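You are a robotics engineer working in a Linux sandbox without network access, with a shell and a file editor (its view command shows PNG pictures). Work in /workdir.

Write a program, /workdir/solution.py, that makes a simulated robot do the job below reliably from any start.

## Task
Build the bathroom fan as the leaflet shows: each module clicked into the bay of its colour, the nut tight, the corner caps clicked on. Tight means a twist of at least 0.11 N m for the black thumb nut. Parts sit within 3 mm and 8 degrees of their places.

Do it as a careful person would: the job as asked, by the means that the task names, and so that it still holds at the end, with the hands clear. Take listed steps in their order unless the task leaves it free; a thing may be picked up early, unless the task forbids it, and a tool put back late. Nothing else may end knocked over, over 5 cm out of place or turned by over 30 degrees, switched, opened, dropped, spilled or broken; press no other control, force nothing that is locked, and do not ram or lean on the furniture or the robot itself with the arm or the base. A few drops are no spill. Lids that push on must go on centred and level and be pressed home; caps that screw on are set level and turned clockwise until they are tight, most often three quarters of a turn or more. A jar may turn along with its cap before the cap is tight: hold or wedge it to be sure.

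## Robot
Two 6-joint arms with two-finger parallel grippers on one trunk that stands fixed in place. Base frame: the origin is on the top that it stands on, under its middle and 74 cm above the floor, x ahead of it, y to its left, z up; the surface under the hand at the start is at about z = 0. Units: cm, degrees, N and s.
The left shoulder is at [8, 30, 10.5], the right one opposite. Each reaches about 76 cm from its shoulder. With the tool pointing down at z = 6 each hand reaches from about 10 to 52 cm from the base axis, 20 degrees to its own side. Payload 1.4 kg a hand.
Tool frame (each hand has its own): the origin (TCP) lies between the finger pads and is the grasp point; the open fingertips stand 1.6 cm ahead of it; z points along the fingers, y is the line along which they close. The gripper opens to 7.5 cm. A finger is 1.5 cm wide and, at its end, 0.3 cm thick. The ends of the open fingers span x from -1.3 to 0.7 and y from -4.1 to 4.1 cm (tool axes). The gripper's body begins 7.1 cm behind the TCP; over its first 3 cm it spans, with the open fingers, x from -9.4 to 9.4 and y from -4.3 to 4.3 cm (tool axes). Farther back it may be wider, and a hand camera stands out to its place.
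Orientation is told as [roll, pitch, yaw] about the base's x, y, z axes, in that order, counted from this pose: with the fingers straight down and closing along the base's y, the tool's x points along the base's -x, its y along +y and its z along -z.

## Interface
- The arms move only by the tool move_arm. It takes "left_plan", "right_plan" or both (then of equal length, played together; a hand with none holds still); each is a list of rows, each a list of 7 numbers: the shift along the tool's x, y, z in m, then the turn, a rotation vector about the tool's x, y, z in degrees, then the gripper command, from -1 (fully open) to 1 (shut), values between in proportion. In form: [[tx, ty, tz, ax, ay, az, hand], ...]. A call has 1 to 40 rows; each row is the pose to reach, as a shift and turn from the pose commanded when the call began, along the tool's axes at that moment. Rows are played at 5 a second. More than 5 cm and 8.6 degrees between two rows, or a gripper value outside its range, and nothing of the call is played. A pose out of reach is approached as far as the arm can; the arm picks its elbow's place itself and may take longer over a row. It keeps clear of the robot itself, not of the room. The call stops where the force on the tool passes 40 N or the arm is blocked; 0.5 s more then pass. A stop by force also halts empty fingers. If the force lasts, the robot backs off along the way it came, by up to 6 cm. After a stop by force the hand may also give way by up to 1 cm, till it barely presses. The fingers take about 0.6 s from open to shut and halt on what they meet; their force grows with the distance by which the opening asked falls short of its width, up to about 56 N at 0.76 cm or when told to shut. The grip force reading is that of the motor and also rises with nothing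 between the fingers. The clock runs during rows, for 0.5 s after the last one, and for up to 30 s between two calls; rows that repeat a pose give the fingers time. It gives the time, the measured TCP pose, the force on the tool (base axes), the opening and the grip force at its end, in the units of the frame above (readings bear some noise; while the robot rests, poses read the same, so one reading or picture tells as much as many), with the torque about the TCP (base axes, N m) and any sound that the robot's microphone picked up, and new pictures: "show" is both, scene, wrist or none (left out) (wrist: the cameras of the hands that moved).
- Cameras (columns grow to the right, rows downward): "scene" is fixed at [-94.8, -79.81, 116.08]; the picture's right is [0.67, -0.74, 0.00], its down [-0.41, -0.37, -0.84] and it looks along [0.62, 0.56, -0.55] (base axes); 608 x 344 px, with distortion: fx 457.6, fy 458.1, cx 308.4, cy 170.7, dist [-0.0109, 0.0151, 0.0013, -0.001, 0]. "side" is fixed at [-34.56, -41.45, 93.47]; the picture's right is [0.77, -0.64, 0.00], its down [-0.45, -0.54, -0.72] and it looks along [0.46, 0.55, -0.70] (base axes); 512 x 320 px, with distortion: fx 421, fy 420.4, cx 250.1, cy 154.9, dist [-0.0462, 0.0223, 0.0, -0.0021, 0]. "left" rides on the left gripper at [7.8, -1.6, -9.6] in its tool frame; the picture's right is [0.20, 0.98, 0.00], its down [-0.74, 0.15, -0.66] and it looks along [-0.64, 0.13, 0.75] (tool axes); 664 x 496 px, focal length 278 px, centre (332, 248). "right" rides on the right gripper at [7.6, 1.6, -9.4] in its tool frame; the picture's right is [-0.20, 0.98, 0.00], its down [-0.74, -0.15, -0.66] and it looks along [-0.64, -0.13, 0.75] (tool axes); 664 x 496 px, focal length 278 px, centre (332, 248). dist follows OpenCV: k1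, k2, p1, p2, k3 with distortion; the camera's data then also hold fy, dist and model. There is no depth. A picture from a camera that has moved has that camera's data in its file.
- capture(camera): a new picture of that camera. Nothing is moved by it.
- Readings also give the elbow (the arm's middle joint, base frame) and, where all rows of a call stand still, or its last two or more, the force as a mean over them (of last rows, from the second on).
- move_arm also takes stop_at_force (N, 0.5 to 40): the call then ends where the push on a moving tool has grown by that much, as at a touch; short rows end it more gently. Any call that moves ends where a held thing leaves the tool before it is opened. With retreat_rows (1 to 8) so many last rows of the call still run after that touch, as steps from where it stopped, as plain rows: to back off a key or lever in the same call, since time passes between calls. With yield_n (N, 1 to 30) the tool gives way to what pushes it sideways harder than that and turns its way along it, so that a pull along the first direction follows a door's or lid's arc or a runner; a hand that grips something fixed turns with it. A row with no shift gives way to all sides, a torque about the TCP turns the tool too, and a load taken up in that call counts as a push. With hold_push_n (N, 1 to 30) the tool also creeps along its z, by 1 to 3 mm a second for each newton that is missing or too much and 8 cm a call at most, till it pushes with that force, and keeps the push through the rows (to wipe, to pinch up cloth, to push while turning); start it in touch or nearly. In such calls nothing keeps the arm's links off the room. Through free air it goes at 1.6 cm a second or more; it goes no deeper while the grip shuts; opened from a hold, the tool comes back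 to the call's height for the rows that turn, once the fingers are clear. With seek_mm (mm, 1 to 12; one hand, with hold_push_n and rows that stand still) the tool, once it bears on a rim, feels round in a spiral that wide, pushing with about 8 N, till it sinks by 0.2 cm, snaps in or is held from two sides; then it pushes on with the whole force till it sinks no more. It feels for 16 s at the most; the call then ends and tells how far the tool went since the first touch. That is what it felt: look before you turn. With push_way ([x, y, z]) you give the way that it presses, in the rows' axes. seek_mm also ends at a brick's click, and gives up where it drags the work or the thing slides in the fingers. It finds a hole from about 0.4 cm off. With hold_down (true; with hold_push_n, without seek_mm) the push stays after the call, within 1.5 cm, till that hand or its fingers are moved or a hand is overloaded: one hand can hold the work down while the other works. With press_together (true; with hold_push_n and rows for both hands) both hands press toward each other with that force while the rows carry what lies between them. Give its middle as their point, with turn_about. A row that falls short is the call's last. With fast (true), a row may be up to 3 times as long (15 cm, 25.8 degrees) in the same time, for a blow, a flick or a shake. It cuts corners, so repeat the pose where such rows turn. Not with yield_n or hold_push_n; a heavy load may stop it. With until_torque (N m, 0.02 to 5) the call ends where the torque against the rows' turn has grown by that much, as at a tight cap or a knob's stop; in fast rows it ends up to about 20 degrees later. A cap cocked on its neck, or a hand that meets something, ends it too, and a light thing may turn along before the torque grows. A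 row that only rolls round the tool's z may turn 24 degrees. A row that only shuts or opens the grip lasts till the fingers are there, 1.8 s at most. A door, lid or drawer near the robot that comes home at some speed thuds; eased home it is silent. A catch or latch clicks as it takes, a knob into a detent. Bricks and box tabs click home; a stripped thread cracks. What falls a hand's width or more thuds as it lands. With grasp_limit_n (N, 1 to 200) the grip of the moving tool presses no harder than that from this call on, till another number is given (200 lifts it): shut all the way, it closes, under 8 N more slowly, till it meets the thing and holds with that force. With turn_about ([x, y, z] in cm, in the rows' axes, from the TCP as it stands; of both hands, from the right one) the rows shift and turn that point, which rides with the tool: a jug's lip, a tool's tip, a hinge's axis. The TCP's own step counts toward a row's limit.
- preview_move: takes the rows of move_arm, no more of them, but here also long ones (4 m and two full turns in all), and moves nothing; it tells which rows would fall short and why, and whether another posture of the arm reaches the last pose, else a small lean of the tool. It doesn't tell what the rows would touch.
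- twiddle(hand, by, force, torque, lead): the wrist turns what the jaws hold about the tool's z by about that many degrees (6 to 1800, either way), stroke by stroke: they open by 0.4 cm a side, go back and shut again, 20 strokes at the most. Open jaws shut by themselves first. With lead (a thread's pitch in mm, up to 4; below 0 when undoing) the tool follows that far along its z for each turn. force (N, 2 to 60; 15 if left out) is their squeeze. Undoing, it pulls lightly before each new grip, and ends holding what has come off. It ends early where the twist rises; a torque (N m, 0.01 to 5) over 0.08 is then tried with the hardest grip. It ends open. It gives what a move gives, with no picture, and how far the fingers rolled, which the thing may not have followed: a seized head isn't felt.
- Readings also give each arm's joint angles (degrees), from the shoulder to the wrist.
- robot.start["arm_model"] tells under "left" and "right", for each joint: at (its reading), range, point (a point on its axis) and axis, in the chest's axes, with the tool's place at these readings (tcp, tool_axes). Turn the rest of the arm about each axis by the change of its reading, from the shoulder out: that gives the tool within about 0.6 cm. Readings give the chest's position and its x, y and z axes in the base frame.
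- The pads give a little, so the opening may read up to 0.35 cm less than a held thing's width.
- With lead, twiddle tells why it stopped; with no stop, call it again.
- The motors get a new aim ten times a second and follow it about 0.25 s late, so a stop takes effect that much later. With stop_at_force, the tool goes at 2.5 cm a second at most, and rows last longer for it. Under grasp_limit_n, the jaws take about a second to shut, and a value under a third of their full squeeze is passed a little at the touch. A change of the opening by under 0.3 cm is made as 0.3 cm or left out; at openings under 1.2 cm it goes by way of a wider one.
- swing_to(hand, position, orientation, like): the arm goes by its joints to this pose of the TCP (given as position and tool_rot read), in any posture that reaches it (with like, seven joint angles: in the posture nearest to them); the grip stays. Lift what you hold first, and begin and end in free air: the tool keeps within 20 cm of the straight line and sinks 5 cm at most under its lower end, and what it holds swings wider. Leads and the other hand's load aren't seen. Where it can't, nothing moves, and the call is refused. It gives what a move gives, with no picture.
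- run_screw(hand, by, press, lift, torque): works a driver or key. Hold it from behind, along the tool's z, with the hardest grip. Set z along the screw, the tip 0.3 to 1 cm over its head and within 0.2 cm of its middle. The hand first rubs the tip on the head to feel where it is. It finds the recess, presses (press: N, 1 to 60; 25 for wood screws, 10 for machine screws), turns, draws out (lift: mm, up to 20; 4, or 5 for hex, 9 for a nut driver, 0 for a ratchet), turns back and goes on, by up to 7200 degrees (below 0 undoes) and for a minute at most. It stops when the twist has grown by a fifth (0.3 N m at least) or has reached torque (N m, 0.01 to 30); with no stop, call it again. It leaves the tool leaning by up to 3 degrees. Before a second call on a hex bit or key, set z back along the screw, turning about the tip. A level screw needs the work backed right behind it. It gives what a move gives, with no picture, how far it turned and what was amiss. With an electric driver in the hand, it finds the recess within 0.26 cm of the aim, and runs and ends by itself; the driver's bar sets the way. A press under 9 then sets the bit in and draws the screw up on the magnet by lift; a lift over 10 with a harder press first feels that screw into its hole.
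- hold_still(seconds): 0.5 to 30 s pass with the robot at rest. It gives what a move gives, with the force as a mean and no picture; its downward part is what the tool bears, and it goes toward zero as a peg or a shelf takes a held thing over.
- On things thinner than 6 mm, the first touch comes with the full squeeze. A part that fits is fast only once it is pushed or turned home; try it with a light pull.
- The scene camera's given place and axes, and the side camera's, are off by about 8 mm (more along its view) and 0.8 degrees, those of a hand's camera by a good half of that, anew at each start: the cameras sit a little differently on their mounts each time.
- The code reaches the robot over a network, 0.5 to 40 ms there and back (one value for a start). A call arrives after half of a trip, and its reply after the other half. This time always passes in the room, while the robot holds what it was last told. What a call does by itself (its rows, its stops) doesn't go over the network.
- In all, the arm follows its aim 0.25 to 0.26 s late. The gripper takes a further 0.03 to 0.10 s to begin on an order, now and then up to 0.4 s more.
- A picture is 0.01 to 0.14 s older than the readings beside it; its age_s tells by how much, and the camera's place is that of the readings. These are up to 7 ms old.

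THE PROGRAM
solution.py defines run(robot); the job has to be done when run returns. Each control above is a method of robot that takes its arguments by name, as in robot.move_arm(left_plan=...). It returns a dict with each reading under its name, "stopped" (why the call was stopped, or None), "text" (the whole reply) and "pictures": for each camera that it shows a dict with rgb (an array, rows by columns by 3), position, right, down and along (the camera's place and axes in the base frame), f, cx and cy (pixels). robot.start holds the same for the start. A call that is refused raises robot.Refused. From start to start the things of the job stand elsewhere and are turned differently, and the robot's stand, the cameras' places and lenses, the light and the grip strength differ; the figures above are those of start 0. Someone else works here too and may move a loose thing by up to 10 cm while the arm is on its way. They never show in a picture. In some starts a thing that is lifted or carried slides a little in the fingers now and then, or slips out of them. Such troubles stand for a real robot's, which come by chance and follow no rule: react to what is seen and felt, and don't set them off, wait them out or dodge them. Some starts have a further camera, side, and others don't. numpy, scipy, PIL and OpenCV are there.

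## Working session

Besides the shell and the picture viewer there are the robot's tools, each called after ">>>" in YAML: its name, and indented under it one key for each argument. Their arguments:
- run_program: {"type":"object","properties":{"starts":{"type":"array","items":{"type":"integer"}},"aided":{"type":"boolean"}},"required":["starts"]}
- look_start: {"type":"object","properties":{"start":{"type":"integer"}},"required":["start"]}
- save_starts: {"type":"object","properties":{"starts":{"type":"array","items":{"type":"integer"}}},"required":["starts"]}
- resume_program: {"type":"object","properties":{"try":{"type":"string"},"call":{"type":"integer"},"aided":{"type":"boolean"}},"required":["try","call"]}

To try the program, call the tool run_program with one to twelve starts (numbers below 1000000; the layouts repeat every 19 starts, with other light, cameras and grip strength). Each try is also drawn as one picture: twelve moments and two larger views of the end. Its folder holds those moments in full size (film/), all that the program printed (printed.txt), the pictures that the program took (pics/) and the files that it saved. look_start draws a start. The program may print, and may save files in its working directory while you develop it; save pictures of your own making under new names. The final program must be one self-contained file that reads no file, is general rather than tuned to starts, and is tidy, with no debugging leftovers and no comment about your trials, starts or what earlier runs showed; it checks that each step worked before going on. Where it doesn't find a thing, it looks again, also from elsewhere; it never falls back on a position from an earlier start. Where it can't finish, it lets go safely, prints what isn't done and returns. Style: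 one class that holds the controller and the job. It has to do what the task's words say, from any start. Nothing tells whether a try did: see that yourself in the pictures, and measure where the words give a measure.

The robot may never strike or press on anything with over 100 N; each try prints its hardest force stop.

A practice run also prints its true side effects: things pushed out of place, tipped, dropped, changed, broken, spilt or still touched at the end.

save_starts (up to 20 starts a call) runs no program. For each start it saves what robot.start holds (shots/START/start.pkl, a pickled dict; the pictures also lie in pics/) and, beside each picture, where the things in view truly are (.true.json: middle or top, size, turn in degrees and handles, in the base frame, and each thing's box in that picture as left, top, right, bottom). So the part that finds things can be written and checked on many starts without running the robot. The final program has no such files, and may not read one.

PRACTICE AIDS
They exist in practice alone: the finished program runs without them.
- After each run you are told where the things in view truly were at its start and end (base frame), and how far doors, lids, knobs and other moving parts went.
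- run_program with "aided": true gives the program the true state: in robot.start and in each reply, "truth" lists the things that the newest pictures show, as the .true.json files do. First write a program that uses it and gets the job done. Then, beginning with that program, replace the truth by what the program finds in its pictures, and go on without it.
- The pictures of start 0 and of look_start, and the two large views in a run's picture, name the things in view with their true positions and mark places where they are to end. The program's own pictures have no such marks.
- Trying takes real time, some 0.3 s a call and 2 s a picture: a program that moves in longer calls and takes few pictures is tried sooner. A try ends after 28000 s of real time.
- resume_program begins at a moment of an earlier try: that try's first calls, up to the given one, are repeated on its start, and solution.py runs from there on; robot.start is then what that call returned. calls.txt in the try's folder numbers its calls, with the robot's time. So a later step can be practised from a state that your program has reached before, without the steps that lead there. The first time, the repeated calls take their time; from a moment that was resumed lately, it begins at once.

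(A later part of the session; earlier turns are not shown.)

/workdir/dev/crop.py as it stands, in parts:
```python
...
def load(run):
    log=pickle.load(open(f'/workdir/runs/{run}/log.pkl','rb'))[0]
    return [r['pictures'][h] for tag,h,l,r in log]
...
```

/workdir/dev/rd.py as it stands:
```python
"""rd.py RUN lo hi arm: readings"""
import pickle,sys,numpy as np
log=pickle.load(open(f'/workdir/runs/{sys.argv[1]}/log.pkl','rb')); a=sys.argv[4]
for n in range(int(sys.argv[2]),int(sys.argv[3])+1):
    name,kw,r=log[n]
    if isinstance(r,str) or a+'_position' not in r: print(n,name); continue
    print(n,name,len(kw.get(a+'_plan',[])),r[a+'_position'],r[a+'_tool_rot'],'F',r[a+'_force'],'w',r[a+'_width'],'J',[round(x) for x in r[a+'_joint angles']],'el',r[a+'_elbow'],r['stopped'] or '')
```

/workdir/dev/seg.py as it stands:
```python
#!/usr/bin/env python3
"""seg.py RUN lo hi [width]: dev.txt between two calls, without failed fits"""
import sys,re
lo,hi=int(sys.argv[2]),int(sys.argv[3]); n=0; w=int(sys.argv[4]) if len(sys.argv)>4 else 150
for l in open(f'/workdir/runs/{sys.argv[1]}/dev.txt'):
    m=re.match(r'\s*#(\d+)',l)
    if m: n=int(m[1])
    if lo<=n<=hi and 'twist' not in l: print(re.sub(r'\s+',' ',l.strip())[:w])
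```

```bash
cd /workdir; python3 - <<'EOF'
import pickle,glob,numpy as np
f=sorted(glob.glob('shots/*/start.pkl'))[0]
s=pickle.load(open(f,'rb'))
print(np.array(s['arm_model']['left']['range']))
EOF
python3 dev/rd.py 048_start189 566 578 left 2>/dev/null | cut -c1-220; python3 dev/rd.py 048_start189 566 578 right | cut -c1-220; python3 dev/seg.py 048_start189 560 580 200
```

```text
[[-148.  173.]
 [ -88.  118.]
 [   0.    0.]
 [   2.  175.]
 [ -88.   88.]
 [   2.  178.]
 [-118.  118.]]
566 preview_move
567 move_arm 15 [36.42, -9.05, 8.56] [7.1, 0.5, -138.3] F [-5.6, 9.0, -2.3] w 3.24 J [58, 50, 0, 42, 81, 92, -81] el [18.01, 11.11, 27.31] 
568 move_arm 5 [36.79, -11.89, 6.48] [7.3, 2.2, -148.2] F [1.9, -2.6, 0.9] w 3.24 J [59, 57, 0, 34, 81, 92, -89] el [18.3, 9.2, 24.89] 
569 move_arm 3 [37.6, -12.52, 5.38] [7.8, 2.4, -148.5] F [-5.5, 9.1, -2.2] w 3.24 J [59, 60, 0, 32, 80, 92, -90] el [18.81, 8.71, 23.7] 
570 move_arm 3 [38.73, -14.22, 4.49] [10.9, 2.4, -148.3] F [-5.8, 8.9, -3.0] w 3.24 J [59, 64, 0, 26, 79, 92, -90] el [19.31, 7.99, 22.12] 
571 move_arm 11 [37.78, -12.42, 2.08] [5.0, 2.9, -148.8] F [5.0, -9.9, 2.5] w 3.24 J [59, 64, 0, 32, 80, 93, -90] el [19.31, 7.99, 22.12] 
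572 move_arm 12 [39.56, -15.41, 3.12] [12.6, 2.9, -148.4] F [-0.9, 1.5, -1.4] w 3.24 J [59, 68, 0, 22, 77, 93, -90] el [19.69, 7.29, 20.4] 
573 move_arm 10 [39.76, -15.69, 2.7] [13.2, 3.2, -148.4] F [3.1, -4.3, 1.7] w 3.22 J [59, 68, 0, 23, 76, 93, -90] el [19.71, 7.29, 20.32] stopped in row 10 (left hand): the force on the tool passed its limit at 40 N (the
574 swing_to 0 [39.77, -15.69, 2.76] [13.3, 3.3, -148.4] F [-2.1, 5.4, -1.6] w 3.24 J [59, 68, 0, 24, 75, 93, -90] el [19.6, 7.31, 20.49] 
575 move_arm 2 [39.84, -15.75, 2.79] [13.5, 3.3, -148.4] F [0.9, -1.4, 0.0] w 1.47 J [59, 68, 0, 23, 76, 93, -90] el [19.7, 7.3, 20.3] 
576 move_arm 5 [39.74, -15.7, 5.35] [16.8, 3.4, -148.2] F [5.5, -10.2, 1.6] w 1.47 J [59, 60, 0, 34, 69, 94, -90] el [18.79, 8.82, 23.81] 
577 preview_move
578 move_arm 18 [32.42, 16.89, 14.92] [8.2, 0.4, -55.2] F [2.2, -1.1, 0.7] w 1.47 J [34, 11, 0, 87, 79, 98, -22] el [11.9, 26.0, 36.37] 
566 preview_move
567 move_arm 0 [28.45, -25.26, 30.86] [0.0, -39.1, 12.0] F [0.4, 0.3, -0.1] w 7.5 J [12, -21, 0, 82, 80, 90, 0] el [-1.21, -31.51, 35.2] 
568 move_arm 0 [28.45, -25.26, 30.86] [0.0, -39.1, 12.0] F [-0.5, 0.2, -0.1] w 7.5 J [12, -21, 0, 82, 80, 90, 0] el [-1.21, -31.51, 35.2] 
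569 move_arm 0 [28.45, -25.26, 30.86] [0.0, -39.1, 12.0] F [0.8, -0.2, 1.0] w 7.5 J [12, -21, 0, 82, 80, 90, 0] el [-1.21, -31.51, 35.2] 
570 move_arm 0 [28.45, -25.26, 30.86] [0.0, -39.1, 12.0] F [0.2, -0.1, 0.0] w 7.5 J [12, -21, 0, 82, 80, 90, 0] el [-1.21, -31.51, 35.2] 
571 move_arm 0 [28.45, -25.26, 30.86] [0.0, -39.1, 12.0] F [-0.7, -0.3, -0.1] w 7.5 J [12, -21, 0, 82, 80, 90, 0] el [-1.21, -31.51, 35.2] 
572 move_arm 0 [28.45, -25.26, 30.86] [0.0, -39.1, 12.0] F [0.4, 0.2, 0.5] w 7.5 J [12, -21, 0, 82, 80, 90, 0] el [-1.21, -31.51, 35.2] 
573 move_arm 0 [28.46, -25.27, 30.86] [0.0, -39.1, 11.9] F [-0.1, 0.9, 0.6] w 7.5 J [12, -21, 0, 82, 80, 90, 0] el [-1.21, -31.51, 35.2] stopped in row 10 (left hand): the force on the tool passed its limit at 40 N (the 
574 swing_to 0 [28.46, -25.27, 30.86] [0.0, -39.1, 11.9] F [-0.4, 1.0, -0.3] w 7.5 J [12, -21, 0, 82, 80, 90, 0] el [-1.21, -31.51, 35.2] 
575 move_arm 0 [28.46, -25.27, 30.86] [0.0, -39.1, 11.9] F [-0.7, 0.3, -0.2] w 7.5 J [12, -21, 0, 82, 80, 90, 0] el [-1.21, -31.51, 35.2] 
576 move_arm 0 [28.46, -25.26, 30.86] [0.0, -39.1, 11.9] F [0.1, 0.2, 0.8] w 7.5 J [12, -21, 0, 82, 80, 90, 0] el [-1.21, -31.51, 35.2] 
577 preview_move
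578 move_arm 0 [28.46, -25.27, 30.86] [0.0, -39.1, 11.9] F [-0.5, -0.3, 0.1] w 7.5 J [12, -21, 0, 82, 80, 90, 0] el [-1.21, -31.51, 35.2] 
#560 bear cap h0.00 F3 c0.0 -> Fz 6 at [0.02 0.07 0.13] None
#561 move_arm: heard: snap
#561 bear (press) F9 c0.0 Fz 9 [ 0.04 -0.02 -0. 0.05 -0.22 0.17]
#568 cap q0.86 n50 off 1.07 -0.41 -0.01 0.1 -0.0 0.0
#564 ===== pick cap left cost 4.0 tilt 5 w 3.2 t=1047 [ 37.99 -10.95] -> [33.3 17.96 9.8 ]
#571 cap q0.88 n51 off 0.16 -0.42 0.10 -0.0 0.0 -0.0
#572 cap q0.10 n5 off -0.40 -0.30 0.07 -0.0 -0.0 0.0
#573 move_arm: stopped in row 10 (left hand): the force on the tool passed its limit at 40 N (the readings are from after the stop); the commanded pose is now the measured one
#574 cap q0.16 n8 off -0.72 -0.31 0.10 0.0 -0.0 0.0
#576 cap q0.51 n19 off 0.26 -0.03 -0.09 0.1 0.3 0.1
#576 cap q0.74 n26 off 0.22 0.07 -0.26 -0.1 -0.4 -0.3
#578 cap q0.27 n9 off -0.00 0.00 -0.00 -0.0 -0.0 0.0
#578 cap q0.74 n25 off -0.08 0.12 -0.36 0.4 -0.4 0.7
#578 SLIDE cap [ 0.11 -0.06 0.37 -0.46 0.25 -0.71]
#579 cap q0.79 n27 off 0.00 -0.00 -0.00 0.0 0.0 0.0
#579 cap q0.85 n29 off 0.00 0.01 0.00 0.3 -0.2 0.1
#579 grille q1.00 n82 off 0.08 -0.03 -0.13 0.1 -0.0 0.1
#580 cap q0.76 n26 off -0.00 -0.00 -0.00 0.0 0.0 0.0
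#580 cap q0.76 n25 off -0.00 0.01 0.00 0.3 0.0 -0.6
#580 grille q1.00 n77 off 0.06 -0.03 -0.13 0.1 -0.0 0.0
```

```bash
cd /workdir; cat src/e_find.py
```

```text
    # ------------------------------------------------------------------ choosing views

    def lookouts(self, arm, count=24000):
        """A wide choice of postures to take pictures from."""
        low, high = [-140, 14, 7, -12, -25, -110], [140, 54, 36, 35, 25, 110]
        bearing, out, up, tilt, lean, roll = np.random.default_rng(0).uniform(low, high, (count, 6)).T
        bends = np.tile(self.in_plane(arm, *(values[:count // 24] for values in (out, up, tilt))), (24, 1))
        postures = np.c_[bearing, bends, lean, roll]
        return postures[self.leeway(arm, postures) > 4]

    def in_free_view(self, arm, postures, points):
        """For each posture, which of the points the camera sees past the open hand, and from how far."""
        tool = self.tool(arm, postures)
        eye = (tool @ self.true_mount(arm))[:, None, :3, 3]
        rays = np.float32(points - eye) @ np.float32(tool[:, :3, :3])
        ahead, aside = (np.degrees(np.arctan2(sign * rays[..., k], rays[..., 2])) for k, sign in ((0, -1), (1, arm.side)))
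        free = (ahead > 4) & (aside > -38) & (aside < 42) & ((ahead < 33) | (ahead < 50) & (np.abs(aside - 8) < 14))
        distance = np.linalg.norm(rays, axis=-1)
        return free & (eye[..., 2] - points[..., 2] > 0.55 * distance), distance

    def vagueness(self, arm):
        """How far the hand may be from where it is believed to be."""
        return 2.0 / (1 + sum(sighting.view.arm is arm for sighting in self.sightings))

    def safest(self, arm, postures, daring=12):
        """Those of the postures, not looked from before, that keep clear of all, or else reach least into the unknown."""
        for survey in self.surveys:
            if survey.arm is arm and survey.spent:
                postures = postures[np.abs(postures - survey.posture).max(1) > 12]
        if not len(postures):
            return postures
        room = self.clearance(arm, postures, FULL_OPENING)
        wary = np.where(room.all > 2 + self.vagueness(arm), room.wary, -np.inf)
        return postures[wary > min(1.5, max(np.sort(wary)[-12:][0], -daring))]

    def view_from(self, arm, postures):
        """Takes a picture from the first of the postures that the arm can get to; None if there is none."""
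        self.engage(arm)
        self.reset_opening(arm, FULL_OPENING)
        for posture in postures[:8]:
            reply = self.travel(arm, posture, look=True)
            if reply is not None:
                return self.view_of(arm, reply)
        return None

    def facing(self, arm, point, nearest, farthest, daring=12):
        """Safe postures from which the camera sees a point from so far, past what stands on the table."""
        free, distance = self.in_free_view(arm, arm.lookouts, point[None])
        postures = arm.lookouts[(free & (distance > nearest) & (distance < farthest))[:, 0]][:900]
        eyes = (self.tool(arm, postures) @ self.true_mount(arm))[:, None, :3, 3]
        lines = point + (eyes - point) * np.linspace(0.25, 0.9, 10)[:, None]
        trunk = np.array([(*arm.base[:2, 3], 0, 0, 0, 4.6, 30.0)])
        return self.safest(arm, postures[self.block_distance(np.vstack([self.obstacles(), trunk]), lines).min(1) > 1.5], daring)

    def arms_near(self, point):
        """The arms, the one that is handier for that point first."""
        return sorted(self.arms, key=lambda arm: max(np.linalg.norm(arm.base[:2, 3] - point[:2]), 42) - 6 * (arm is self.worker))

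    def explore(self):
        """Takes the picture that shows most of what is still worth a look; None if nothing is."""
        from_table = cv2.distanceTransform(np.uint8(~self.table), cv2.DIST_L2, 3)
        worth = self.curiosity * np.where(self.table, 0.1, np.exp(-from_table / 8))
        if self.housing.pose is not None:
            worth *= np.exp(-np.linalg.norm(CHART - self.housing.pose[:2, 3], axis=2) / 40)
        points = np.dstack([CHART, 0 * worth])
        worth = cv2.blur(worth * (self.block_distance(self.obstacles(), points) > 0), (3, 3))[1::3, 1::3]
        points, worth = points[1::3, 1::3][worth > 1e-3], worth[worth > 1e-3]
        options = []
        for arm in self.arms:
            postures = self.safest(arm, arm.lookouts[len(self.surveys) % 7::7])
            free, distance = self.in_free_view(arm, postures, points)
            gains = (free & (distance < 44)) @ worth * (1 if arm is self.worker else 0.25)
            gains /= 1 + np.abs(postures - arm.posture).max(1, initial=0) / 300
            options.append((gains.max(initial=0), arm, postures[np.argsort(-gains)]))
        for gain, arm, postures in sorted(options, key=lambda option: -option[0]):
            view = self.view_from(arm, postures) if gain > 0.03 else None
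            if view:
                return view
        return None

    def take_in(self, view):
        """Charts what a view shows, and looks for the parts in it."""
        self.chart(view)
        free, distance = self.in_free_view(view.arm, view.posture[None], np.dstack([CHART, 0 * self.table]).reshape(-1, 3))
        near = (distance < 48).reshape(self.table.shape)
        self.curiosity[near & free.reshape(near.shape)] *= 0.3
        self.curiosity[near & (self.overhead(view, view.table, 0, 4) > 0.7)] *= 0.2
        if self.sightings:
            self.notice(view)

    # ------------------------------------------------------------------ finding the housing

    def spot_bays(self, view, heights=(-3.0, 0.0, 3.0)):
        """The likeliest poses of the housing, judged by the colours of its bays."""
        found = []
        for height in heights:
            image = cv2.blur(self.overhead(view, view.rgb, PLATE + height, 2), (2, 2))
            colours = image / (cv2.dilate(image, np.ones((9, 9))) + 10)
            likeness = {name: np.maximum(1 - np.linalg.norm(colours - np.float32(colour), axis=2) / 0.5, 0)
                        * (0.3 if name == "black" else 1) * image.any(2) for name, colour in BAY_COLOURS.items()}
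            for yaw in range(0, 360, 6):
                places = carried(turn("z", yaw), np.array([[*BAYS[name], 0] for name in likeness]))[:, :2]
                score = sum(np.roll(layer, -np.round(place / (2 * CELL)).astype(int), (0, 1))
                            for layer, place in zip(likeness.values(), places))
                best = np.array(np.unravel_index(np.argmax(score), score.shape))
                found.append((score.max(), shift(*(MAP_CORNER + (best - 0.5) * 2 * CELL), height) @ turn("z", yaw)))
        return sorted(found, key=lambda entry: -entry[0])[:3]

    def find_housing(self, views):
        """Goes to look where these views suggest the housing, then all over, till a hand's camera has it."""
        hints = sorted((self.spot_bays(view, [0.0])[0] for view in views), key=lambda hint: -hint[0])
        places = [pose[:3, 3] + [0, 0, PLATE] for score, pose in hints[:2] if score > 0.9]
        for attempt in range(24):
            view = None
            if attempt < 2 * len(places):
                place = places[attempt // 2]
                arm = self.arms_near(place)[0]
                postures = self.facing(arm, place, 22, 36)
                view = self.view_from(arm, postures[np.argsort(np.abs(postures - arm.posture).max(1))])
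            view = view or self.explore()
            if view is None:
                break
            self.measure_fingers(view)
            found = self.sight_housing(view)
            self.take_in(view)
            if found:
                return
        raise self.Stuck("the housing wasn't found")

    def learn_arm(self, arm):
        """Views the housing from the postures that tell the most about the arm's errors, unless these are known."""
        for attempt in range(14):
            if arm.known or arm.sights + attempt / 3 >= 8:
                break
            self.engage(arm)
            postures, worth = self.facing(arm, self.housing.pose[:3, 3] + [0, 0, PLATE + 1], 14, 34)[:200], []
            for posture in postures:
                view = self.placed(Record(arm=arm, posture=posture))
                noise = self.sensitivity(view, self.mark().pose[:3, 3])[1] + np.diag([0.03] * 3 + [0.15] * 3) ** 2
                worth.append(np.linalg.slogdet(self.doubt_about_mark(view) + noise)[1] - np.linalg.slogdet(noise)[1]
                             - np.abs(posture - arm.posture).max() / 100)
            view = self.view_from(arm, postures[np.argsort(worth)[::-1]])
            if view is None:
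                break
            self.measure_fingers(view)
            self.sight_housing(view)
            self.take_in(view)
        arm.known = True

    # ------------------------------------------------------------------ finding the parts

    def spot_parts(self, view, kinds):
        """Leads to loose parts: patches of a part's colours and size that have bare table around them."""
        if view.table_tint is None:
            return []
        bright, green, warm = np.moveaxis(view.tints - view.table_tint, 2, 0)
        plain = (green < -0.05) & (np.abs(warm) < 0.12)
        colours = {"blue": (warm < -0.25) & (green < 0.1), "green": (green > 0.2) & (np.abs(warm) < 0.15), "orange": warm > 0.25,
                   "black": plain & (bright < -0.55), "grey": plain & (bright > -1.2), "white": plain & (bright > 0)}
        leads, eye, off_table = [], view.camera[:3, 3], view.clear & (view.table == 0)
        for kind in kinds:
            names, core, rim = LOOKS[kind]
            step, height = 1 + (core > 1.5), 0.55 * KINDS[kind].top
            alike = [colours[name] & off_table for name in names.split()]
            layers = self.overhead(view, np.float32(np.dstack([view.clear, np.any(alike, 0), alike[0], view.table])), height, step)
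            inner, middle, outer = (cv2.filter2D(layers, -1, np.float32(disc(radius / CELL / step))) * (CELL * step) ** 2 / np.pi
                                    for radius in (core, rim, rim + 1))
            inner, ring = inner / np.maximum(inner[..., :1], 0.8 * core ** 2), (outer - middle) / np.maximum((outer - middle)[..., :1], 1.4 * rim)
            score = inner[..., 1] * np.minimum(middle[..., 2] / 0.3, 1) - ring[..., 1] - np.maximum(0.6 - ring[..., 3], 0) * (core < 5)
            score = cv2.GaussianBlur(score, (0, 0), 0.3 * core / CELL / step)
            for cell in np.argwhere((score > 0.3) & (score == cv2.dilate(score, disc(rim / CELL / step)))):
                point = np.r_[MAP_CORNER + cell * CELL * step, height]
                sight_line = point + (eye - point) * np.linspace(0, 0.9, 40)[:, None]
                if np.linalg.norm(eye - point) < min(55, 2.6 * eye[2]) and self.block_distance(self.obstacles(), sight_line).min() > 0:
                    leads.append(Record(kind=kind, pose=shift(*point[:2]), score=score[tuple(cell)], visits=0, fitted=False))
        return sorted(leads, key=lambda lead: -lead.score)

    def sight_part(self, view, part, slack, yaws=(0,)):
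        """Looks for a loose part within about so far of its pose, turned by these yaws; gives the fit or None."""
        slope, play = self.sensitivity(view, part.pose[:3, 3])
        doubt = np.diag(slope @ self.covariance @ slope.T + play)
        doubt = np.diag(np.r_[slack ** 2, slack ** 2, doubt[2:5], min(12 * slack, 12) ** 2])
        standing = shift(z=-part.pose[2, 3]) @ upright(part.pose)
        guises = [part, Record(kind="black in shadow", fitted=False)] if part.kind == "black" else [part]
        fits = [self.match(view, guise, standing @ turn("z", yaw), doubt) for guise in guises for yaw in yaws]
        fit = max((fit for fit in fits if fit and slant(fit.pose) < 11), key=lambda fit: fit.quality, default=None)
        if fit and part.kind == "motor":
            fit = self.match(view, part, self.turned_to_lugs(view, fit.pose), doubt * np.diag([0.1, 0.1, 1, 1, 1, 0.1]))
        return fit if fit and fit.quality > 0.6 else None

    def sight_toppled(self, view, lead):
        """Looks for the motor lying on its side, with its shaft at the end where less of the table shows."""
        def merit(fit):
            shaft = carried(fit.pose, line([2.5, 0, 2.06], [4.6, 0, 2.06], 8)[:, :3])
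            return fit.quality - 0.3 * self.sample(view.table, self.pixels(view, shaft)).mean()

        guise = Record(kind="toppled motor", pose=lead.pose, fitted=False)
        return max(filter(None, (self.sight_part(view, guise, 0.9, [yaw]) for yaw in range(0, 360, 30))), key=merit, default=None)

    def place_part(self, part, fit):
        self.calibrate(fit, part)
        self.placed(fit.view)
        if fit.kind == "toppled motor":
            part.kind = fit.kind

    def missing(self, kind):
        return [part for part in self.parts if part.kind == kind and part.pose is None]

    def is_bare(self, view, pose):
        """Whether a view shows nothing but table around a place."""
        around = np.vstack([arc([0, 0, 0.7], radius, 10)[:, :3] for radius in (0.4, 0.8, 1 + self.vagueness(view.arm))])
        pixels = self.pixels(view, carried(pose, around))
        return self.in_frame(view, pixels).all() and self.sample(view.table, pixels).min() > 0.9

    def is_taken(self, pose):
        """Whether something known stands at a place."""
        return self.block_distance(self.obstacles(), pose[None, :3, 3])[0] < 0.3

    @staticmethod
    def is_sure(lead, fit):
        """Whether a fit is near, whole and good enough to take a lead for the part."""
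        large, distance = KINDS[lead.kind].top > 2, np.linalg.norm(fit.pose[:3, 3] - fit.view.camera[:3, 3])
        needed = 0.67 if lead.kind == "motor" else 0.75 if large or distance < 27 else 0.83
        return (distance < (42 if large else 36) and fit.quality > needed and (fit.share > 0.7 or fit.count > 100)
                and (lead.score > (0.35 if large else 0.55) or lead.visits > 0))

    def notice(self, view):
        """Forgets the parts whose places are bare, and follows up what looks like a missing one."""
        for part in self.parts:
            if part.pose is not None and not part.fitted and self.is_bare(view, part.pose):
                self.lose(part, part.pose)
        for lead in self.spot_parts(view, [kind for kind in KINDS if self.missing(kind)]):
            if not self.missing(lead.kind) or self.is_taken(lead.pose):
                continue
            fit = self.sight_part(view, lead, 0.9, np.arange(0, 360 / KINDS[lead.kind].folds, 90 if lead.kind == "motor" else 30))
            if fit is None and lead.kind == "motor" and self.parts[0].tried:
                fit = self.sight_toppled(view, lead)
            if fit is None:
                continue
            lead.pose = shift(*fit.pose[:2, 3])
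            twins = [old for old in self.leads if old.kind == lead.kind and np.linalg.norm(old.pose - lead.pose) < 2]
            lead.visits = max((old.visits for old in twins), default=0)
            if self.is_sure(lead, fit):
                self.place_part(self.missing(lead.kind)[0], fit)
            else:
                lead.score *= fit.quality
                self.leads = [old for old in self.leads if not any(old is twin for twin in twins)] + [lead]
        self.leads = [lead for lead in self.leads if not self.is_taken(lead.pose) and not self.is_bare(view, lead.pose)]

    def lose(self, part, last_pose):
        """Gives a part up as missing, and has the search begin around where it was."""
        part.pose, part.sighting, part.kind = None, None, part.kind.split()[-1]
        self.curiosity += 0.2 + 30 * np.exp(-(np.linalg.norm(CHART - last_pose[:2, 3], axis=2) / 12) ** 2)

    def follow_lead(self, kinds, least, daring):
        """Takes a close picture of the best lead to one of these kinds that scores so much; None if there is none."""
        for lead in sorted(self.leads, key=lambda lead: -lead.score / 2 ** lead.visits):
            if lead.kind in kinds and lead.score / 2 ** lead.visits > least:
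                lead.visits += 1
                point = lead.pose[:3, 3] + [0, 0, 1]
                for arm in self.arms_near(point):
                    postures = self.facing(arm, point, *((22, 34) if lead.kind == "grille" else (14, 24)), daring)
                    view = self.view_from(arm, postures[np.argsort(np.abs(postures - arm.posture).max(1))])
                    if view:
                        return view
        return None

    def locate(self, parts, patience, daring=3):
        """Looks around, in at most so many pictures, till these parts are found; tells whether they are."""
        for count in range(patience):
            kinds = {part.kind for part in parts if part.pose is None}
            view = kinds and (self.follow_lead(kinds, 0.15 if count % 3 == 2 else 0.35, daring) or self.explore()
                              or self.follow_lead(kinds, 0.04, daring))
            if not view:
                break
            self.take_in(view)
        return all(part.pose is not None for part in parts)

    def insist_on(self, part):
        """Finds a part; if it isn't found at once, doubts all that was found before and searches the whole table anew."""
        if self.locate([part], 30):
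            return
        self.curiosity, self.leads = self.curiosity + 1, []
        for survey in self.surveys:
            survey.spent = False
        for other in self.parts:
            if other.pose is not None and not other.fitted and other.kind not in ("motor", "impeller", "grille"):
                self.lose(other, other.pose)
        if not self.locate([part], 50, daring=10):
            raise self.Stuck(f"the {part.kind} part wasn't found")
```

```bash
cd /workdir; cat dev/rd.py; ls runs/048_start189 | head; head -c 1500 runs/048_start189/calls.txt
```

```text
"""rd.py RUN lo hi arm: readings"""
import pickle,sys,numpy as np
log=pickle.load(open(f'/workdir/runs/{sys.argv[1]}/log.pkl','rb')); a=sys.argv[4]
for n in range(int(sys.argv[2]),int(sys.argv[3])+1):
    name,kw,r=log[n]
    if isinstance(r,str) or a+'_position' not in r: print(n,name); continue
    print(n,name,len(kw.get(a+'_plan',[])),r[a+'_position'],r[a+'_tool_rot'],'F',r[a+'_force'],'w',r[a+'_width'],'J',[round(x) for x in r[a+'_joint angles']],'el',r[a+'_elbow'],r['stopped'] or '')
calls.txt
dev.txt
film
film.png
log.pkl
pics
printed.txt
solution.py
state.pkl
1 1.3 s swing_to
2 1.4 s preview_move
3 5.1 s move_arm
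4 5.8 s swing_to
5 5.9 s preview_move
6 7.9 s move_arm
7 7.9 s capture
8 8.4 s preview_move
9 12.1 s move_arm
10 15.9 s preview_move
11 19.5 s move_arm
12 22.4 s move_arm
13 26.8 s preview_move
14 29.4 s move_arm
15 32.7 s preview_move
16 36.0 s move_arm
17 38.8 s move_arm
18 44.8 s preview_move
19 48.3 s move_arm
20 49.9 s move_arm
21 52.2 s preview_move
22 54.5 s move_arm
23 57.3 s preview_move
24 59.4 s move_arm
25 60.8 s preview_move
26 63.7 s move_arm
27 63.8 s preview_move
28 66.3 s move_arm
29 68.3 s preview_move
30 70.7 s move_arm
31 73.3 s preview_move
32 75.9 s move_arm
33 76.0 s preview_move
34 80.6 s move_arm
35 82.4 s move_arm
36 82.5 s preview_move
37 86.1 s move_arm
38 87.7 s move_arm
39 88.7 s move_arm
40 91.2 s move_arm
41 94.0 s move_arm
42 95.3 s move_arm
43 96.7 s move_arm
44 97.8 s preview_move
45 102.1 s move_arm
46 106.7 s move_arm
47 110.0 s move_arm
48 113.3 s move_arm
49 116.4 s move_arm
50 119.6 s move_arm
51 122.1 s move_arm
52 123.5 s move_arm
53 124.6 s move_arm
54 126.1 s move_arm
55 127.0 s preview_move
56 130.7 s move_arm
57 134.3 s move_arm
58 135.3 s move_arm
59 136.2 s move_arm
60 138.8 s move_arm
61 141.4 s move_arm
62 144.1 s move_arm
63 145.4 s move_arm
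64 146.8 s move_arm
65 147.0 s preview_move
66 151.8 s move_arm
67 155.0 s move_arm
68 158.1 s move_arm
69 160.9 s move_arm
70 164.1 s move_arm
71 167.2 s move_arm
72 170.2 s move_arm
73 172.6 s move_arm
74 173.7 s move_arm
75 174.9 s
```

```bash
cd /workdir; cat > dev/st12.py <<'EOF'
"""st12.py RUNS: elbow angle at each grip; and the error between commanded and reached pose per elbow angle"""
import pickle,sys,glob,numpy as np
rows=[]
for run in sys.argv[1:]:
  for d in sorted(glob.glob(f'/workdir/runs/{run}_start*')):
    log=pickle.load(open(d+'/log.pkl','rb'))
    last={'left':-1,'right':-1}
    for n,e in enumerate(log):
        name,kw,r=e
        if name!='move_arm' or isinstance(r,str): continue
        for a in last:
            if a+'_plan' in kw:
                g=kw[a+'_plan'][-1][6]
                if g==1 and last[a]!=1 and r[a+'_position'][2]<6: rows.append((r[a+'_joint angles'][3],d[-8:],n,a,r[a+'_position']))
                last[a]=g
    del log
rows.sort()
print(len(rows))
for r in rows[:22]: print(r)
EOF
timeout 500 python3 dev/st12.py 047 048
```

```text
292
(22.9, 'start189', 575, 'left', [39.84, -15.75, 2.79])
(30.8, 'start182', 552, 'left', [58.53, -5.26, 4.88])
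(35.5, 'start174', 632, 'left', [40.75, -10.56, 1.68])
(36.3, 'start181', 592, 'left', [43.17, -10.18, 2.54])
(37.6, 'start179', 529, 'left', [44.91, -1.74, 2.44])
(38.3, 'start182', 615, 'left', [40.83, -12.07, 3.12])
(39.1, 'start186', 483, 'left', [45.37, -6.1, 2.76])
(40.6, 'start176', 535, 'right', [57.36, -9.4, 4.72])
(41.6, 'start182', 594, 'left', [25.17, -14.11, 2.72])
(44.6, 'start176', 507, 'right', [20.71, 15.19, 3.1])
(44.7, 'start176', 444, 'left', [48.77, 4.95, 2.51])
(45.1, 'start182', 55, 'left', [51.15, 16.08, 3.26])
(45.2, 'start176', 74, 'left', [58.11, 12.18, 3.3])
(45.8, 'start190', 444, 'left', [28.55, -14.45, 3.6])
(46.0, 'start179', 567, 'left', [40.63, -2.09, 2.42])
(47.2, 'start178', 561, 'left', [38.2, -5.15, 2.45])
(47.3, 'start170', 608, 'left', [37.93, -11.9, 2.41])
(47.6, 'start180', 66, 'right', [55.05, -63.27, 3.74])
(48.0, 'start171', 403, 'left', [28.18, -14.7, 3.5])
(48.0, 'start184', 579, 'left', [39.1, -16.08, 2.1])
(49.8, 'start173', 422, 'left', [37.9, -8.0, 2.62])
(50.2, 'start168', 606, 'left', [47.92, 4.37, 1.89])
```

```bash
cd /workdir; cat > dev/st13.py <<'EOF'
"""st13.py RUNS: least elbow angle with shut fingers at the housing's height"""
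import pickle,sys,glob,numpy as np
for run in sys.argv[1:]:
  for d in sorted(glob.glob(f'/workdir/runs/{run}_start*')):
    log=pickle.load(open(d+'/log.pkl','rb'))
    rows=[];nut=[]
    for n,e in enumerate(log):
        name,kw,r=e
        if name!='move_arm' or isinstance(r,str): continue
        for a in ('left','right'):
            if a+'_plan' in kw:
                g=kw[a+'_plan'][-1][6]
                if g==1 and 6<r[a+'_position'][2]<15:
                    rows.append((r[a+'_joint angles'][3],n,a))
                    if abs(r[a+'_width']-2.1)<0.1: nut.append(r[a+'_joint angles'][3])
    print(d[-8:],int(d.split('start')[1])%19,min(rows),'nut',min(nut))
    del log
EOF
timeout 500 python3 dev/st13.py 047 048; python3 dev/seg.py 048_start183 30 110 160 | grep -v "^#[0-9]* housing" | head -70
```

```text
start168 16 (72.6, 542, 'left') nut 101.9
start169 17 (46.7, 519, 'left') nut 84.5
start170 18 (66.2, 526, 'left') nut 102.5
start171 0 (39.8, 404, 'left') nut 106.0
start172 1 (35.9, 450, 'right') nut 102.4
start173 2 (40.4, 423, 'left') nut 102.7
start174 3 (65.3, 566, 'left') nut 99.8
start175 4 (83.0, 586, 'left') nut 105.0
start176 5 (25.6, 536, 'right') nut 65.1
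start177 6 (44.1, 497, 'left') nut 105.9
start178 7 (38.9, 562, 'left') nut 105.3
start179 8 (88.7, 571, 'left') nut 104.7
start180 9 (39.1, 67, 'right') nut 109.1
start181 10 (92.3, 646, 'left') nut 105.2
start182 11 (25.1, 616, 'left') nut 56.1
start183 12 (84.0, 692, 'left') nut 104.5
start184 13 (89.2, 615, 'left') nut 103.5
start185 14 (78.1, 515, 'left') nut 104.0
start186 15 (23.1, 484, 'left') nut 103.7
start187 16 (73.2, 514, 'left') nut 102.2
start188 17 (51.5, 521, 'left') nut 87.5
start189 18 (65.7, 512, 'left') nut 106.6
start190 0 (35.3, 445, 'left') nut 106.0
start191 1 (51.7, 63, 'left') nut 102.7
#30 survey left [-82. -10. 100. 82. -22. -64.] cam [15. 13. 23.] miss ['motor']
#32 survey left [ -4. -17. 112. 83. 14. -68.] cam [21. 41. 27.] miss ['motor']
#32 motor q0.24 n12 off 2.20 1.68 0.02 -0.0 0.0 9.3
#32 motor q0.46 n16 off 2.41 -0.18 0.09 -0.0 0.0 21.7
#32 motor q0.54 n19 off 0.05 -0.02 0.03 0.0 -0.0 -2.4
#32 motor q0.17 n19 off 0.23 -0.23 -0.03 0.1 -0.0 -27.4
#32 motor q0.23 n25 off 0.23 -0.22 -0.05 0.1 -0.0 -27.8
#32 motor q0.21 n23 off 0.02 -0.01 -0.02 0.0 -0.0 -0.7
#35 survey left [ 84. -25. 112. 78. 6. 37.] cam [14. 39. 24.] miss ['motor']
#35 motor q0.65 n71 off 0.63 -0.35 -0.00 0.2 0.3 -17.2
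#35 motor q0.64 n75 off 0.62 -0.35 -0.00 0.1 0.4 -18.5
#35 motor q0.65 n71 off -0.01 0.01 0.00 0.1 0.3 -1.1
#35 motor q0.13 n14 off -0.72 -1.12 -0.02 0.0 0.0 -16.3
#35 motor q0.07 n8 off -0.05 -1.02 -0.02 0.0 0.0 0.0
#35 motor q0.10 n11 off 0.18 0.10 -0.01 0.0 -0.0 1.9
#37 survey left [ 90. -22. 119. 76. 21. 37.] cam [11. 40. 19.] miss ['motor']
#37 motor q0.67 n74 off 0.96 -0.40 -0.01 0.2 0.3 10.0
#37 motor q0.72 n83 off 0.95 -0.41 -0.01 0.1 0.4 -27.5
#37 motor q0.66 n73 off -0.00 0.00 -0.00 0.1 0.1 3.3
#37 motor q0.09 n7 off -1.63 0.52 0.04 -0.0 -0.0 -6.4
#37 motor q0.03 n2 off -1.92 1.36 0.07 -0.0 -0.0 -0.0
#37 motor q0.02 n1 off -0.24 0.52 0.16 -0.0 -0.0 0.0
#40 survey left [ 42. 19. 67. 78. -15. -11.] cam [27. 47. 25.] miss ['motor']
#40 motor q0.18 n20 off 0.65 0.01 0.01 0.0 -0.0 -25.7
#40 motor q0.25 n31 off 0.65 -0.04 0.01 0.0 -0.0 1.9
#40 motor q0.19 n21 off 0.00 0.06 -0.01 0.0 -0.0 -4.1
#42 survey left [-36. 58. 20. 80. -18. 55.] cam [36. -7. 22.] miss ['motor']
#42 motor q0.21 n16 off 1.09 -1.71 -0.23 0.0 -0.0 5.6
#42 motor q0.19 n16 off 0.06 -2.32 0.04 -0.1 -0.0 35.2
#42 motor q0.23 n16 off 0.03 0.03 -0.12 -0.0 0.0 5.3
#42 motor q0.21 n21 off 1.48 0.74 0.64 0.0 0.0 -20.0
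#42 motor q0.19 n19 off 0.14 -0.31 0.16 0.0 -0.0 -7.6
#42 motor q0.15 n14 off 0.23 0.15 1.22 -0.0 0.0 -0.0
#44 survey left [ 66. -25. 122. 75. 13. -32.] cam [ 3. 39. 22.] miss ['motor']
#44 motor q0.60 n67 off 0.01 -0.32 -0.00 0.0 0.0 -27.1
#44 motor q0.52 n57 off 0.02 -0.31 -0.00 0.1 -0.0 10.3
#44 motor q0.54 n61 off 0.01 0.01 -0.00 0.1 -0.0 -1.1
#44 motor q0.23 n9 off -1.19 -1.93 -0.02 0.0 0.0 -6.4
#44 motor q0.23 n7 off -1.24 -1.25 0.00 0.0 -0.0 -0.0
#44 motor q0.17 n6 off -0.45 -0.43 -0.01 0.0 -0.0 -0.9
#47 survey left [89. 8. 75. 82. 24. 75.] cam [15. 62. 26.] miss ['motor']
#47 motor q0.05 n6 off -1.32 1.07 0.13 -0.0 -0.0 0.0
#47 motor q0.06 n7 off -1.36 1.04 0.11 -0.0 -0.0 0.3
#47 motor q0.06 n7 off -0.00 0.01 0.01 -0.0 -0.0 0.1
#52 survey left [-87. 1. 89. 62. -16. -92.] cam [18. -4. 26.] miss ['motor']
#54 survey left [-92. 37. 35. 75. -4. -20.] cam [ 7. -8. 25.] miss ['motor']
#54 motor q0.21 n24 off 0.14 -1.07 0.24 0.0 0.0 -3.9
#54 motor q0.19 n21 off 0.95 -2.15 0.56 -0.0 0.0 30.1
#54 motor q0.22 n24 off -0.02 0.01 0.00 -0.0 0.0 1.3
#54 motor q0.23 n27 off -2.07 -0.64 0.08 0.1 0.0 0.2
#54 motor q0.24 n26 off -1.35 -1.96 0.31 0.0 -0.0 17.9
#54 motor q0.17 n19 off -0.08 -0.08 0.06 -0.0 0.0 2.7
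#56 survey left [-83. -17. 112. 83. -11. -74.] cam [18. 16. 23.] miss ['motor']
#56 motor q0.23 n23 off -1.39 3.33 -0.08 -0.0 -0.0 1.7
#56 motor q0.18 n18 off -0.58 -1.51 0.03 0.0 0.0 38.6
#56 motor q0.30 n33 off -0.19 0.78 -0.04 -0.0 0.0 -1.9
#56 motor q0.05 n6 off 1.11 0.68 -0.01 0.0 0.0 33.3
#56 motor q0.04 n5 off 1.20 0.63 -0.00 -0.0 0.0 -0.5
#56 motor q0.06 n7 off -0.15 -0.06 0.00 -0.0 -0.0 -0.1
#60 survey left [61. 29. 44. 82. -0. -2.] cam [22. 57. 28.] miss ['motor']
#60 motor q0.06 n7 off -2.94 0.53 0.13 -0.0 -0.0 -3.2
#60 motor q0.07 n8 off -2.93 1.06 0.12 -0.0 -0.0 -0.9
#60 motor q0.07 n8 off -0.03 0.02 -0.03 -0.0 0.0 -0.0
#60 motor q0.24 n28 off 1.26 -0.94 0.01 0.0 0.0 -17.8
#60 motor q0.19 n22 off -1.62 1.70 -0.04 -0.1 -0.0 26.9
#60 motor q0.25 n28 off 0.25 0.16 0.24 0.1 0.0 -4.5
#64 survey left [-98. -22. 108. 81. -12. -48.] cam [11. 18. 24.] miss ['motor']
#64 motor q0.05 n5 off -1.59 -1.87 0.01 -0.0 -0.0 -15.3
#64 motor q0.05 n6 off -1.51 -1.26 0.01 0.0 -0.0 -1.1
#64 motor q0.05 n6 off 0.03 0.18 -0.00 -0.0 0.0 -0.1
```

```bash
cd /workdir; grep -n -i "=====\|setback\|motor q0.[6-9]" runs/048_start183/dev.txt | sed -n 1,75p | cut -c1-170; cat runs/048_start183/printed.txt | head -20; grep -n "def turned_to_lugs" -A22 src/c_see.py
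```

```text
197:#35 motor q0.65 n71 off 0.63 -0.35 -0.00 0.2 0.3 -17.2
198:#35 motor q0.64 n75 off 0.62 -0.35 -0.00 0.1 0.4 -18.5
199:#35 motor q0.65 n71 off -0.01 0.01 0.00 0.1 0.3 -1.1
204:#37 motor q0.67 n74 off 0.96 -0.40 -0.01 0.2 0.3 10.0
205:#37 motor q0.72 n83 off 0.95 -0.41 -0.01 0.1 0.4 -27.5
206:#37 motor q0.66 n73 off -0.00 0.00 -0.00 0.1 0.1 3.3
222:#44 motor q0.60 n67 off 0.01 -0.32 -0.00 0.0 0.0 -27.1
296:#77 motor q0.61 n14 off -0.05 0.01 -0.02 0.9 0.6 -0.0
401:#103 motor q0.85 n23 off 3.39 -1.29 1.57 -1.4 -0.3 -1.9
402:#103 motor q0.62 n16 off 0.05 -0.39 -1.14 8.9 4.0 -1.0
408:#110 motor q0.74 n81 off 1.51 -0.77 -0.12 0.1 0.2 -2.6
409:#110 motor q0.83 n105 off 1.49 -0.76 -0.14 0.1 0.2 -25.0
410:#110 motor q0.72 n79 off -0.05 0.02 -0.03 0.0 0.2 -1.4
415:#112 motor q0.71 n84 off 0.52 0.59 -0.01 -0.3 0.2 -8.0
416:#112 motor q0.71 n78 off 0.52 0.60 -0.01 -0.2 0.2 12.3
417:#112 motor q0.81 n89 off -0.01 -0.01 -0.00 -0.2 0.2 0.8
418:#115 motor q0.77 n90 off 0.09 0.01 -0.02 0.1 0.1 1.0
419:#115 motor q0.70 n77 off 0.00 0.01 -0.01 0.1 -0.1 4.1
420:#112 ===== pick motor left cost 5.0 tilt 10 w 5.7 t=299 [ 2.51 43.09] -> [26.63 24.84  1.8 ]
421:Setback: the motor part has moved
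422:#117 motor q0.63 n69 off -0.01 -0.04 -0.01 -0.1 0.2 -16.4
423:#117 motor q0.67 n74 off -0.00 0.00 -0.01 -0.0 0.1 -0.3
424:#115 ===== pick motor left cost 4.0 tilt 10 w 5.7 t=304 [ 2.6  43.11] -> [26.63 24.84  1.8 ]
425:Setback: the motor part has moved
426:#119 motor q0.75 n90 off 0.10 0.07 -0.01 0.0 0.2 4.8
427:#119 motor q0.71 n78 off -0.00 0.01 -0.01 0.1 -0.0 1.6
428:#117 ===== pick motor left cost 4.9 tilt 10 w 5.7 t=307 [ 2.58 43.07] -> [26.63 24.84  1.8 ]
429:Setback: the motor part has moved
430:#121 motor q0.62 n68 off -0.10 -0.07 -0.01 0.0 0.0 -13.7
431:#121 motor q0.71 n84 off -0.01 0.01 -0.01 0.1 0.1 7.9
432:#119 ===== pick motor left cost 4.1 tilt 10 w 5.7 t=310 [ 2.68 43.15] -> [26.63 24.84  1.8 ]
433:Setback: the motor part has moved
434:#123 motor q0.74 n86 off 0.10 0.06 -0.01 0.0 0.1 -4.4
435:#123 motor q0.64 n70 off 0.00 0.00 -0.00 0.0 -0.1 -0.1
436:#121 ===== pick motor left cost 5.0 tilt 10 w 5.7 t=313 [ 2.57 43.09] -> [26.63 24.84  1.8 ]
437:Setback: the motor part has moved
438:#125 motor q0.65 n72 off -0.09 -0.05 -0.01 0.1 0.1 -6.0
439:#125 motor q0.71 n78 off -0.01 -0.00 -0.01 -0.0 0.1 -1.1
440:#123 ===== pick motor left cost 4.1 tilt 10 w 5.7 t=316 [ 2.67 43.15] -> [26.63 24.84  1.8 ]
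441:Setback: the motor part has moved
442:#127 motor q0.68 n79 off 0.08 0.02 -0.02 0.0 -0.1 9.9
444:#127 motor q0.66 n77 off 0.08 0.02 -0.01 0.0 -0.1 10.2
446:#125 ===== pick motor left cost 5.3 tilt 10 w 5.7 t=318 [ 2.57 43.11] -> [26.63 24.84  1.8 ]
447:Setback: the motor part isn't where it was
449:#130 motor q0.65 n72 off 0.52 0.14 0.00 -0.0 0.3 -24.3
450:#130 motor q0.70 n77 off 0.52 0.13 -0.00 -0.2 0.3 -28.5
451:#130 motor q0.75 n83 off -0.01 -0.01 0.00 -0.2 0.3 5.8
452:#133 motor q0.80 n93 off 0.11 -0.02 -0.01 -0.1 -0.0 1.4
453:#133 motor q0.70 n77 off -0.00 0.01 -0.01 0.1 -0.0 -1.5
454:#130 ===== pick motor left cost 5.4 tilt 10 w 5.7 t=326 [ 2.51 43.12] -> [26.63 24.84  1.8 ]
455:#136 motor q0.68 n81 off 0.03 0.06 -0.03 0.2 -0.4 9.0
456:#136 motor q0.67 n76 off -0.00 -0.00 -0.02 -0.0 -0.2 -0.3
457:#138 motor q0.79 n86 off -0.01 0.04 -0.01 0.3 -0.2 11.9
458:#138 motor q0.80 n88 off -0.08 0.05 -0.09 0.2 -0.1 12.4
459:#141 motor q0.71 n78 off 0.00 0.01 0.01 -0.0 -0.1 0.1
460:#141 motor q0.77 n85 off 0.00 0.04 -0.01 0.6 0.2 0.7
461:#142 motor q0.73 n80 off 0.00 0.00 0.00 -0.0 -0.0 0.1
462:#142 motor q0.75 n83 off -0.03 0.03 0.02 0.6 0.4 1.9
464:#143 motor q0.67 n74 off 0.00 0.00 0.01 0.1 -0.0 -0.1
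465:#143 motor q0.73 n80 off -0.04 0.02 0.03 0.7 0.4 1.3
467:#144 motor q0.72 n79 off -0.00 0.00 0.00 0.0 -0.0 0.1
468:#144 motor q0.79 n87 off -0.04 0.02 0.03 0.6 0.3 1.9
470:#145 motor q0.78 n86 off -0.00 -0.00 -0.00 -0.0 0.1 0.2
471:#145 motor q0.81 n89 off -0.04 0.01 0.02 0.4 0.5 1.5
478:#152 ===== pick impeller left cost 0.1 tilt 0 w 4.8 t=380 [21.45 65.53] -> [26.63 24.84  5.5 ]
502:#175 ===== pick nut left cost 2.1 tilt 0 w 3.8 t=437 [40.29 22.4 ] -> [26.63 24.84  8.5 ]
785:#518 ===== pick blue left cost 0.4 tilt 0 w 3.4 t=1031 [29.01  7.9 ] -> [26.65 18.72  7.4 ]
817:#544 ===== pick black left cost 2.6 tilt 0 w 3.4 t=1093 [40.78 29.07] -> [26.61 30.96  7.4 ]
841:#568 ===== pick orange left cost 1.0 tilt 0 w 4.8 t=1150 [29.95 -2.69] -> [20.51 24.82  7.4 ]
862:#591 ===== pick green left cost 1.2 tilt 0 w 3.4 t=1206 [28.14  3.22] -> [32.75 24.86  7.4 ]
886:#615 ===== pick grille left cost 0.4 tilt 0 w 5.5 t=1258 [33.54 46.89] -> [26.63 24.84  7.6 ]
910:#637 ===== pick cap left cost 4.2 tilt 0 w 3.2 t=1312 [39.71  7.06] -> [19.99 31.41  9.8 ]
911:Setback: the cap part has moved
913:#640 ===== pick cap left cost 3.7 tilt 0 w 3.2 t=1317 [39.45  4.85] -> [19.99 31.4   9.8 ]
937:#660 ===== pick cap left cost 2.8 tilt 0 w 3.2 t=1359 [21.37 -3.43] -> [20.04 18.22  9.8 ]
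DONE t=1501

159:    def turned_to_lugs(self, view, pose):
160-        """The motor's pose, turned so that its lugs lie where the view is darkest."""
161-        yaws = np.arange(-90, 270, 2.0)
162-        face = np.stack(grid([2.2, 2.4], [-0.1, 0.1], [0.3, 0.7, 1.1]), 1)
163-        points = carried(turn("z", yaws), face).reshape(-1, 3)
164-        seen = self.past_drum(np.linalg.solve(pose, view.camera[:, 3])[:3], points, 2.1, 3.6)
165-        points = carried(pose, points)
166-        seen &= self.unhidden(view.camera[:3, 3], points, [hull_planes(carried(view.tool, corners))
167-                                                           for corners in self.hand_solids(view.width)])
168-        shade = np.log(self.sample(view.rgb, self.pixels(view, points)).max(1) + 8)
169-        darkness = np.where(seen, np.median(shade[seen]) - shade - 0.3, 0).reshape(2, len(yaws) // 2, -1).sum((0, 2))
170-        return pose @ turn("z", yaws[np.argmax(darkness)])
171-
172-    @staticmethod
173-    def hand_solids(width):
174-        """The hand as convex bodies in the tool's frame."""
175-        (tip, knee, shoulder), back = FINGER_FRONT, FINGER_BACK
176-        pieces = [[tip, knee, back[0], back[1], back[0] + [0, 0.2, 0], back[1] + [0, 0.5, 0]],
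177-                  [knee, shoulder, back[1], back[3], back[1] + [0, 0.5, 0], back[3] + [0, 2.2, 0],
178-                   [0.7, 2.5, -7.0], [-5.5, 2.5, -7.0]]]
179-        solids = [np.stack(grid([-7.8, 0.9], [-4.9, 4.9], [-11.0, -6.1]), 1)]
180-        for piece, side in itertools.product(pieces, (1, -1)):
181-            corners = np.vstack([piece, np.multiply(piece, [1, 0, 1])])
```

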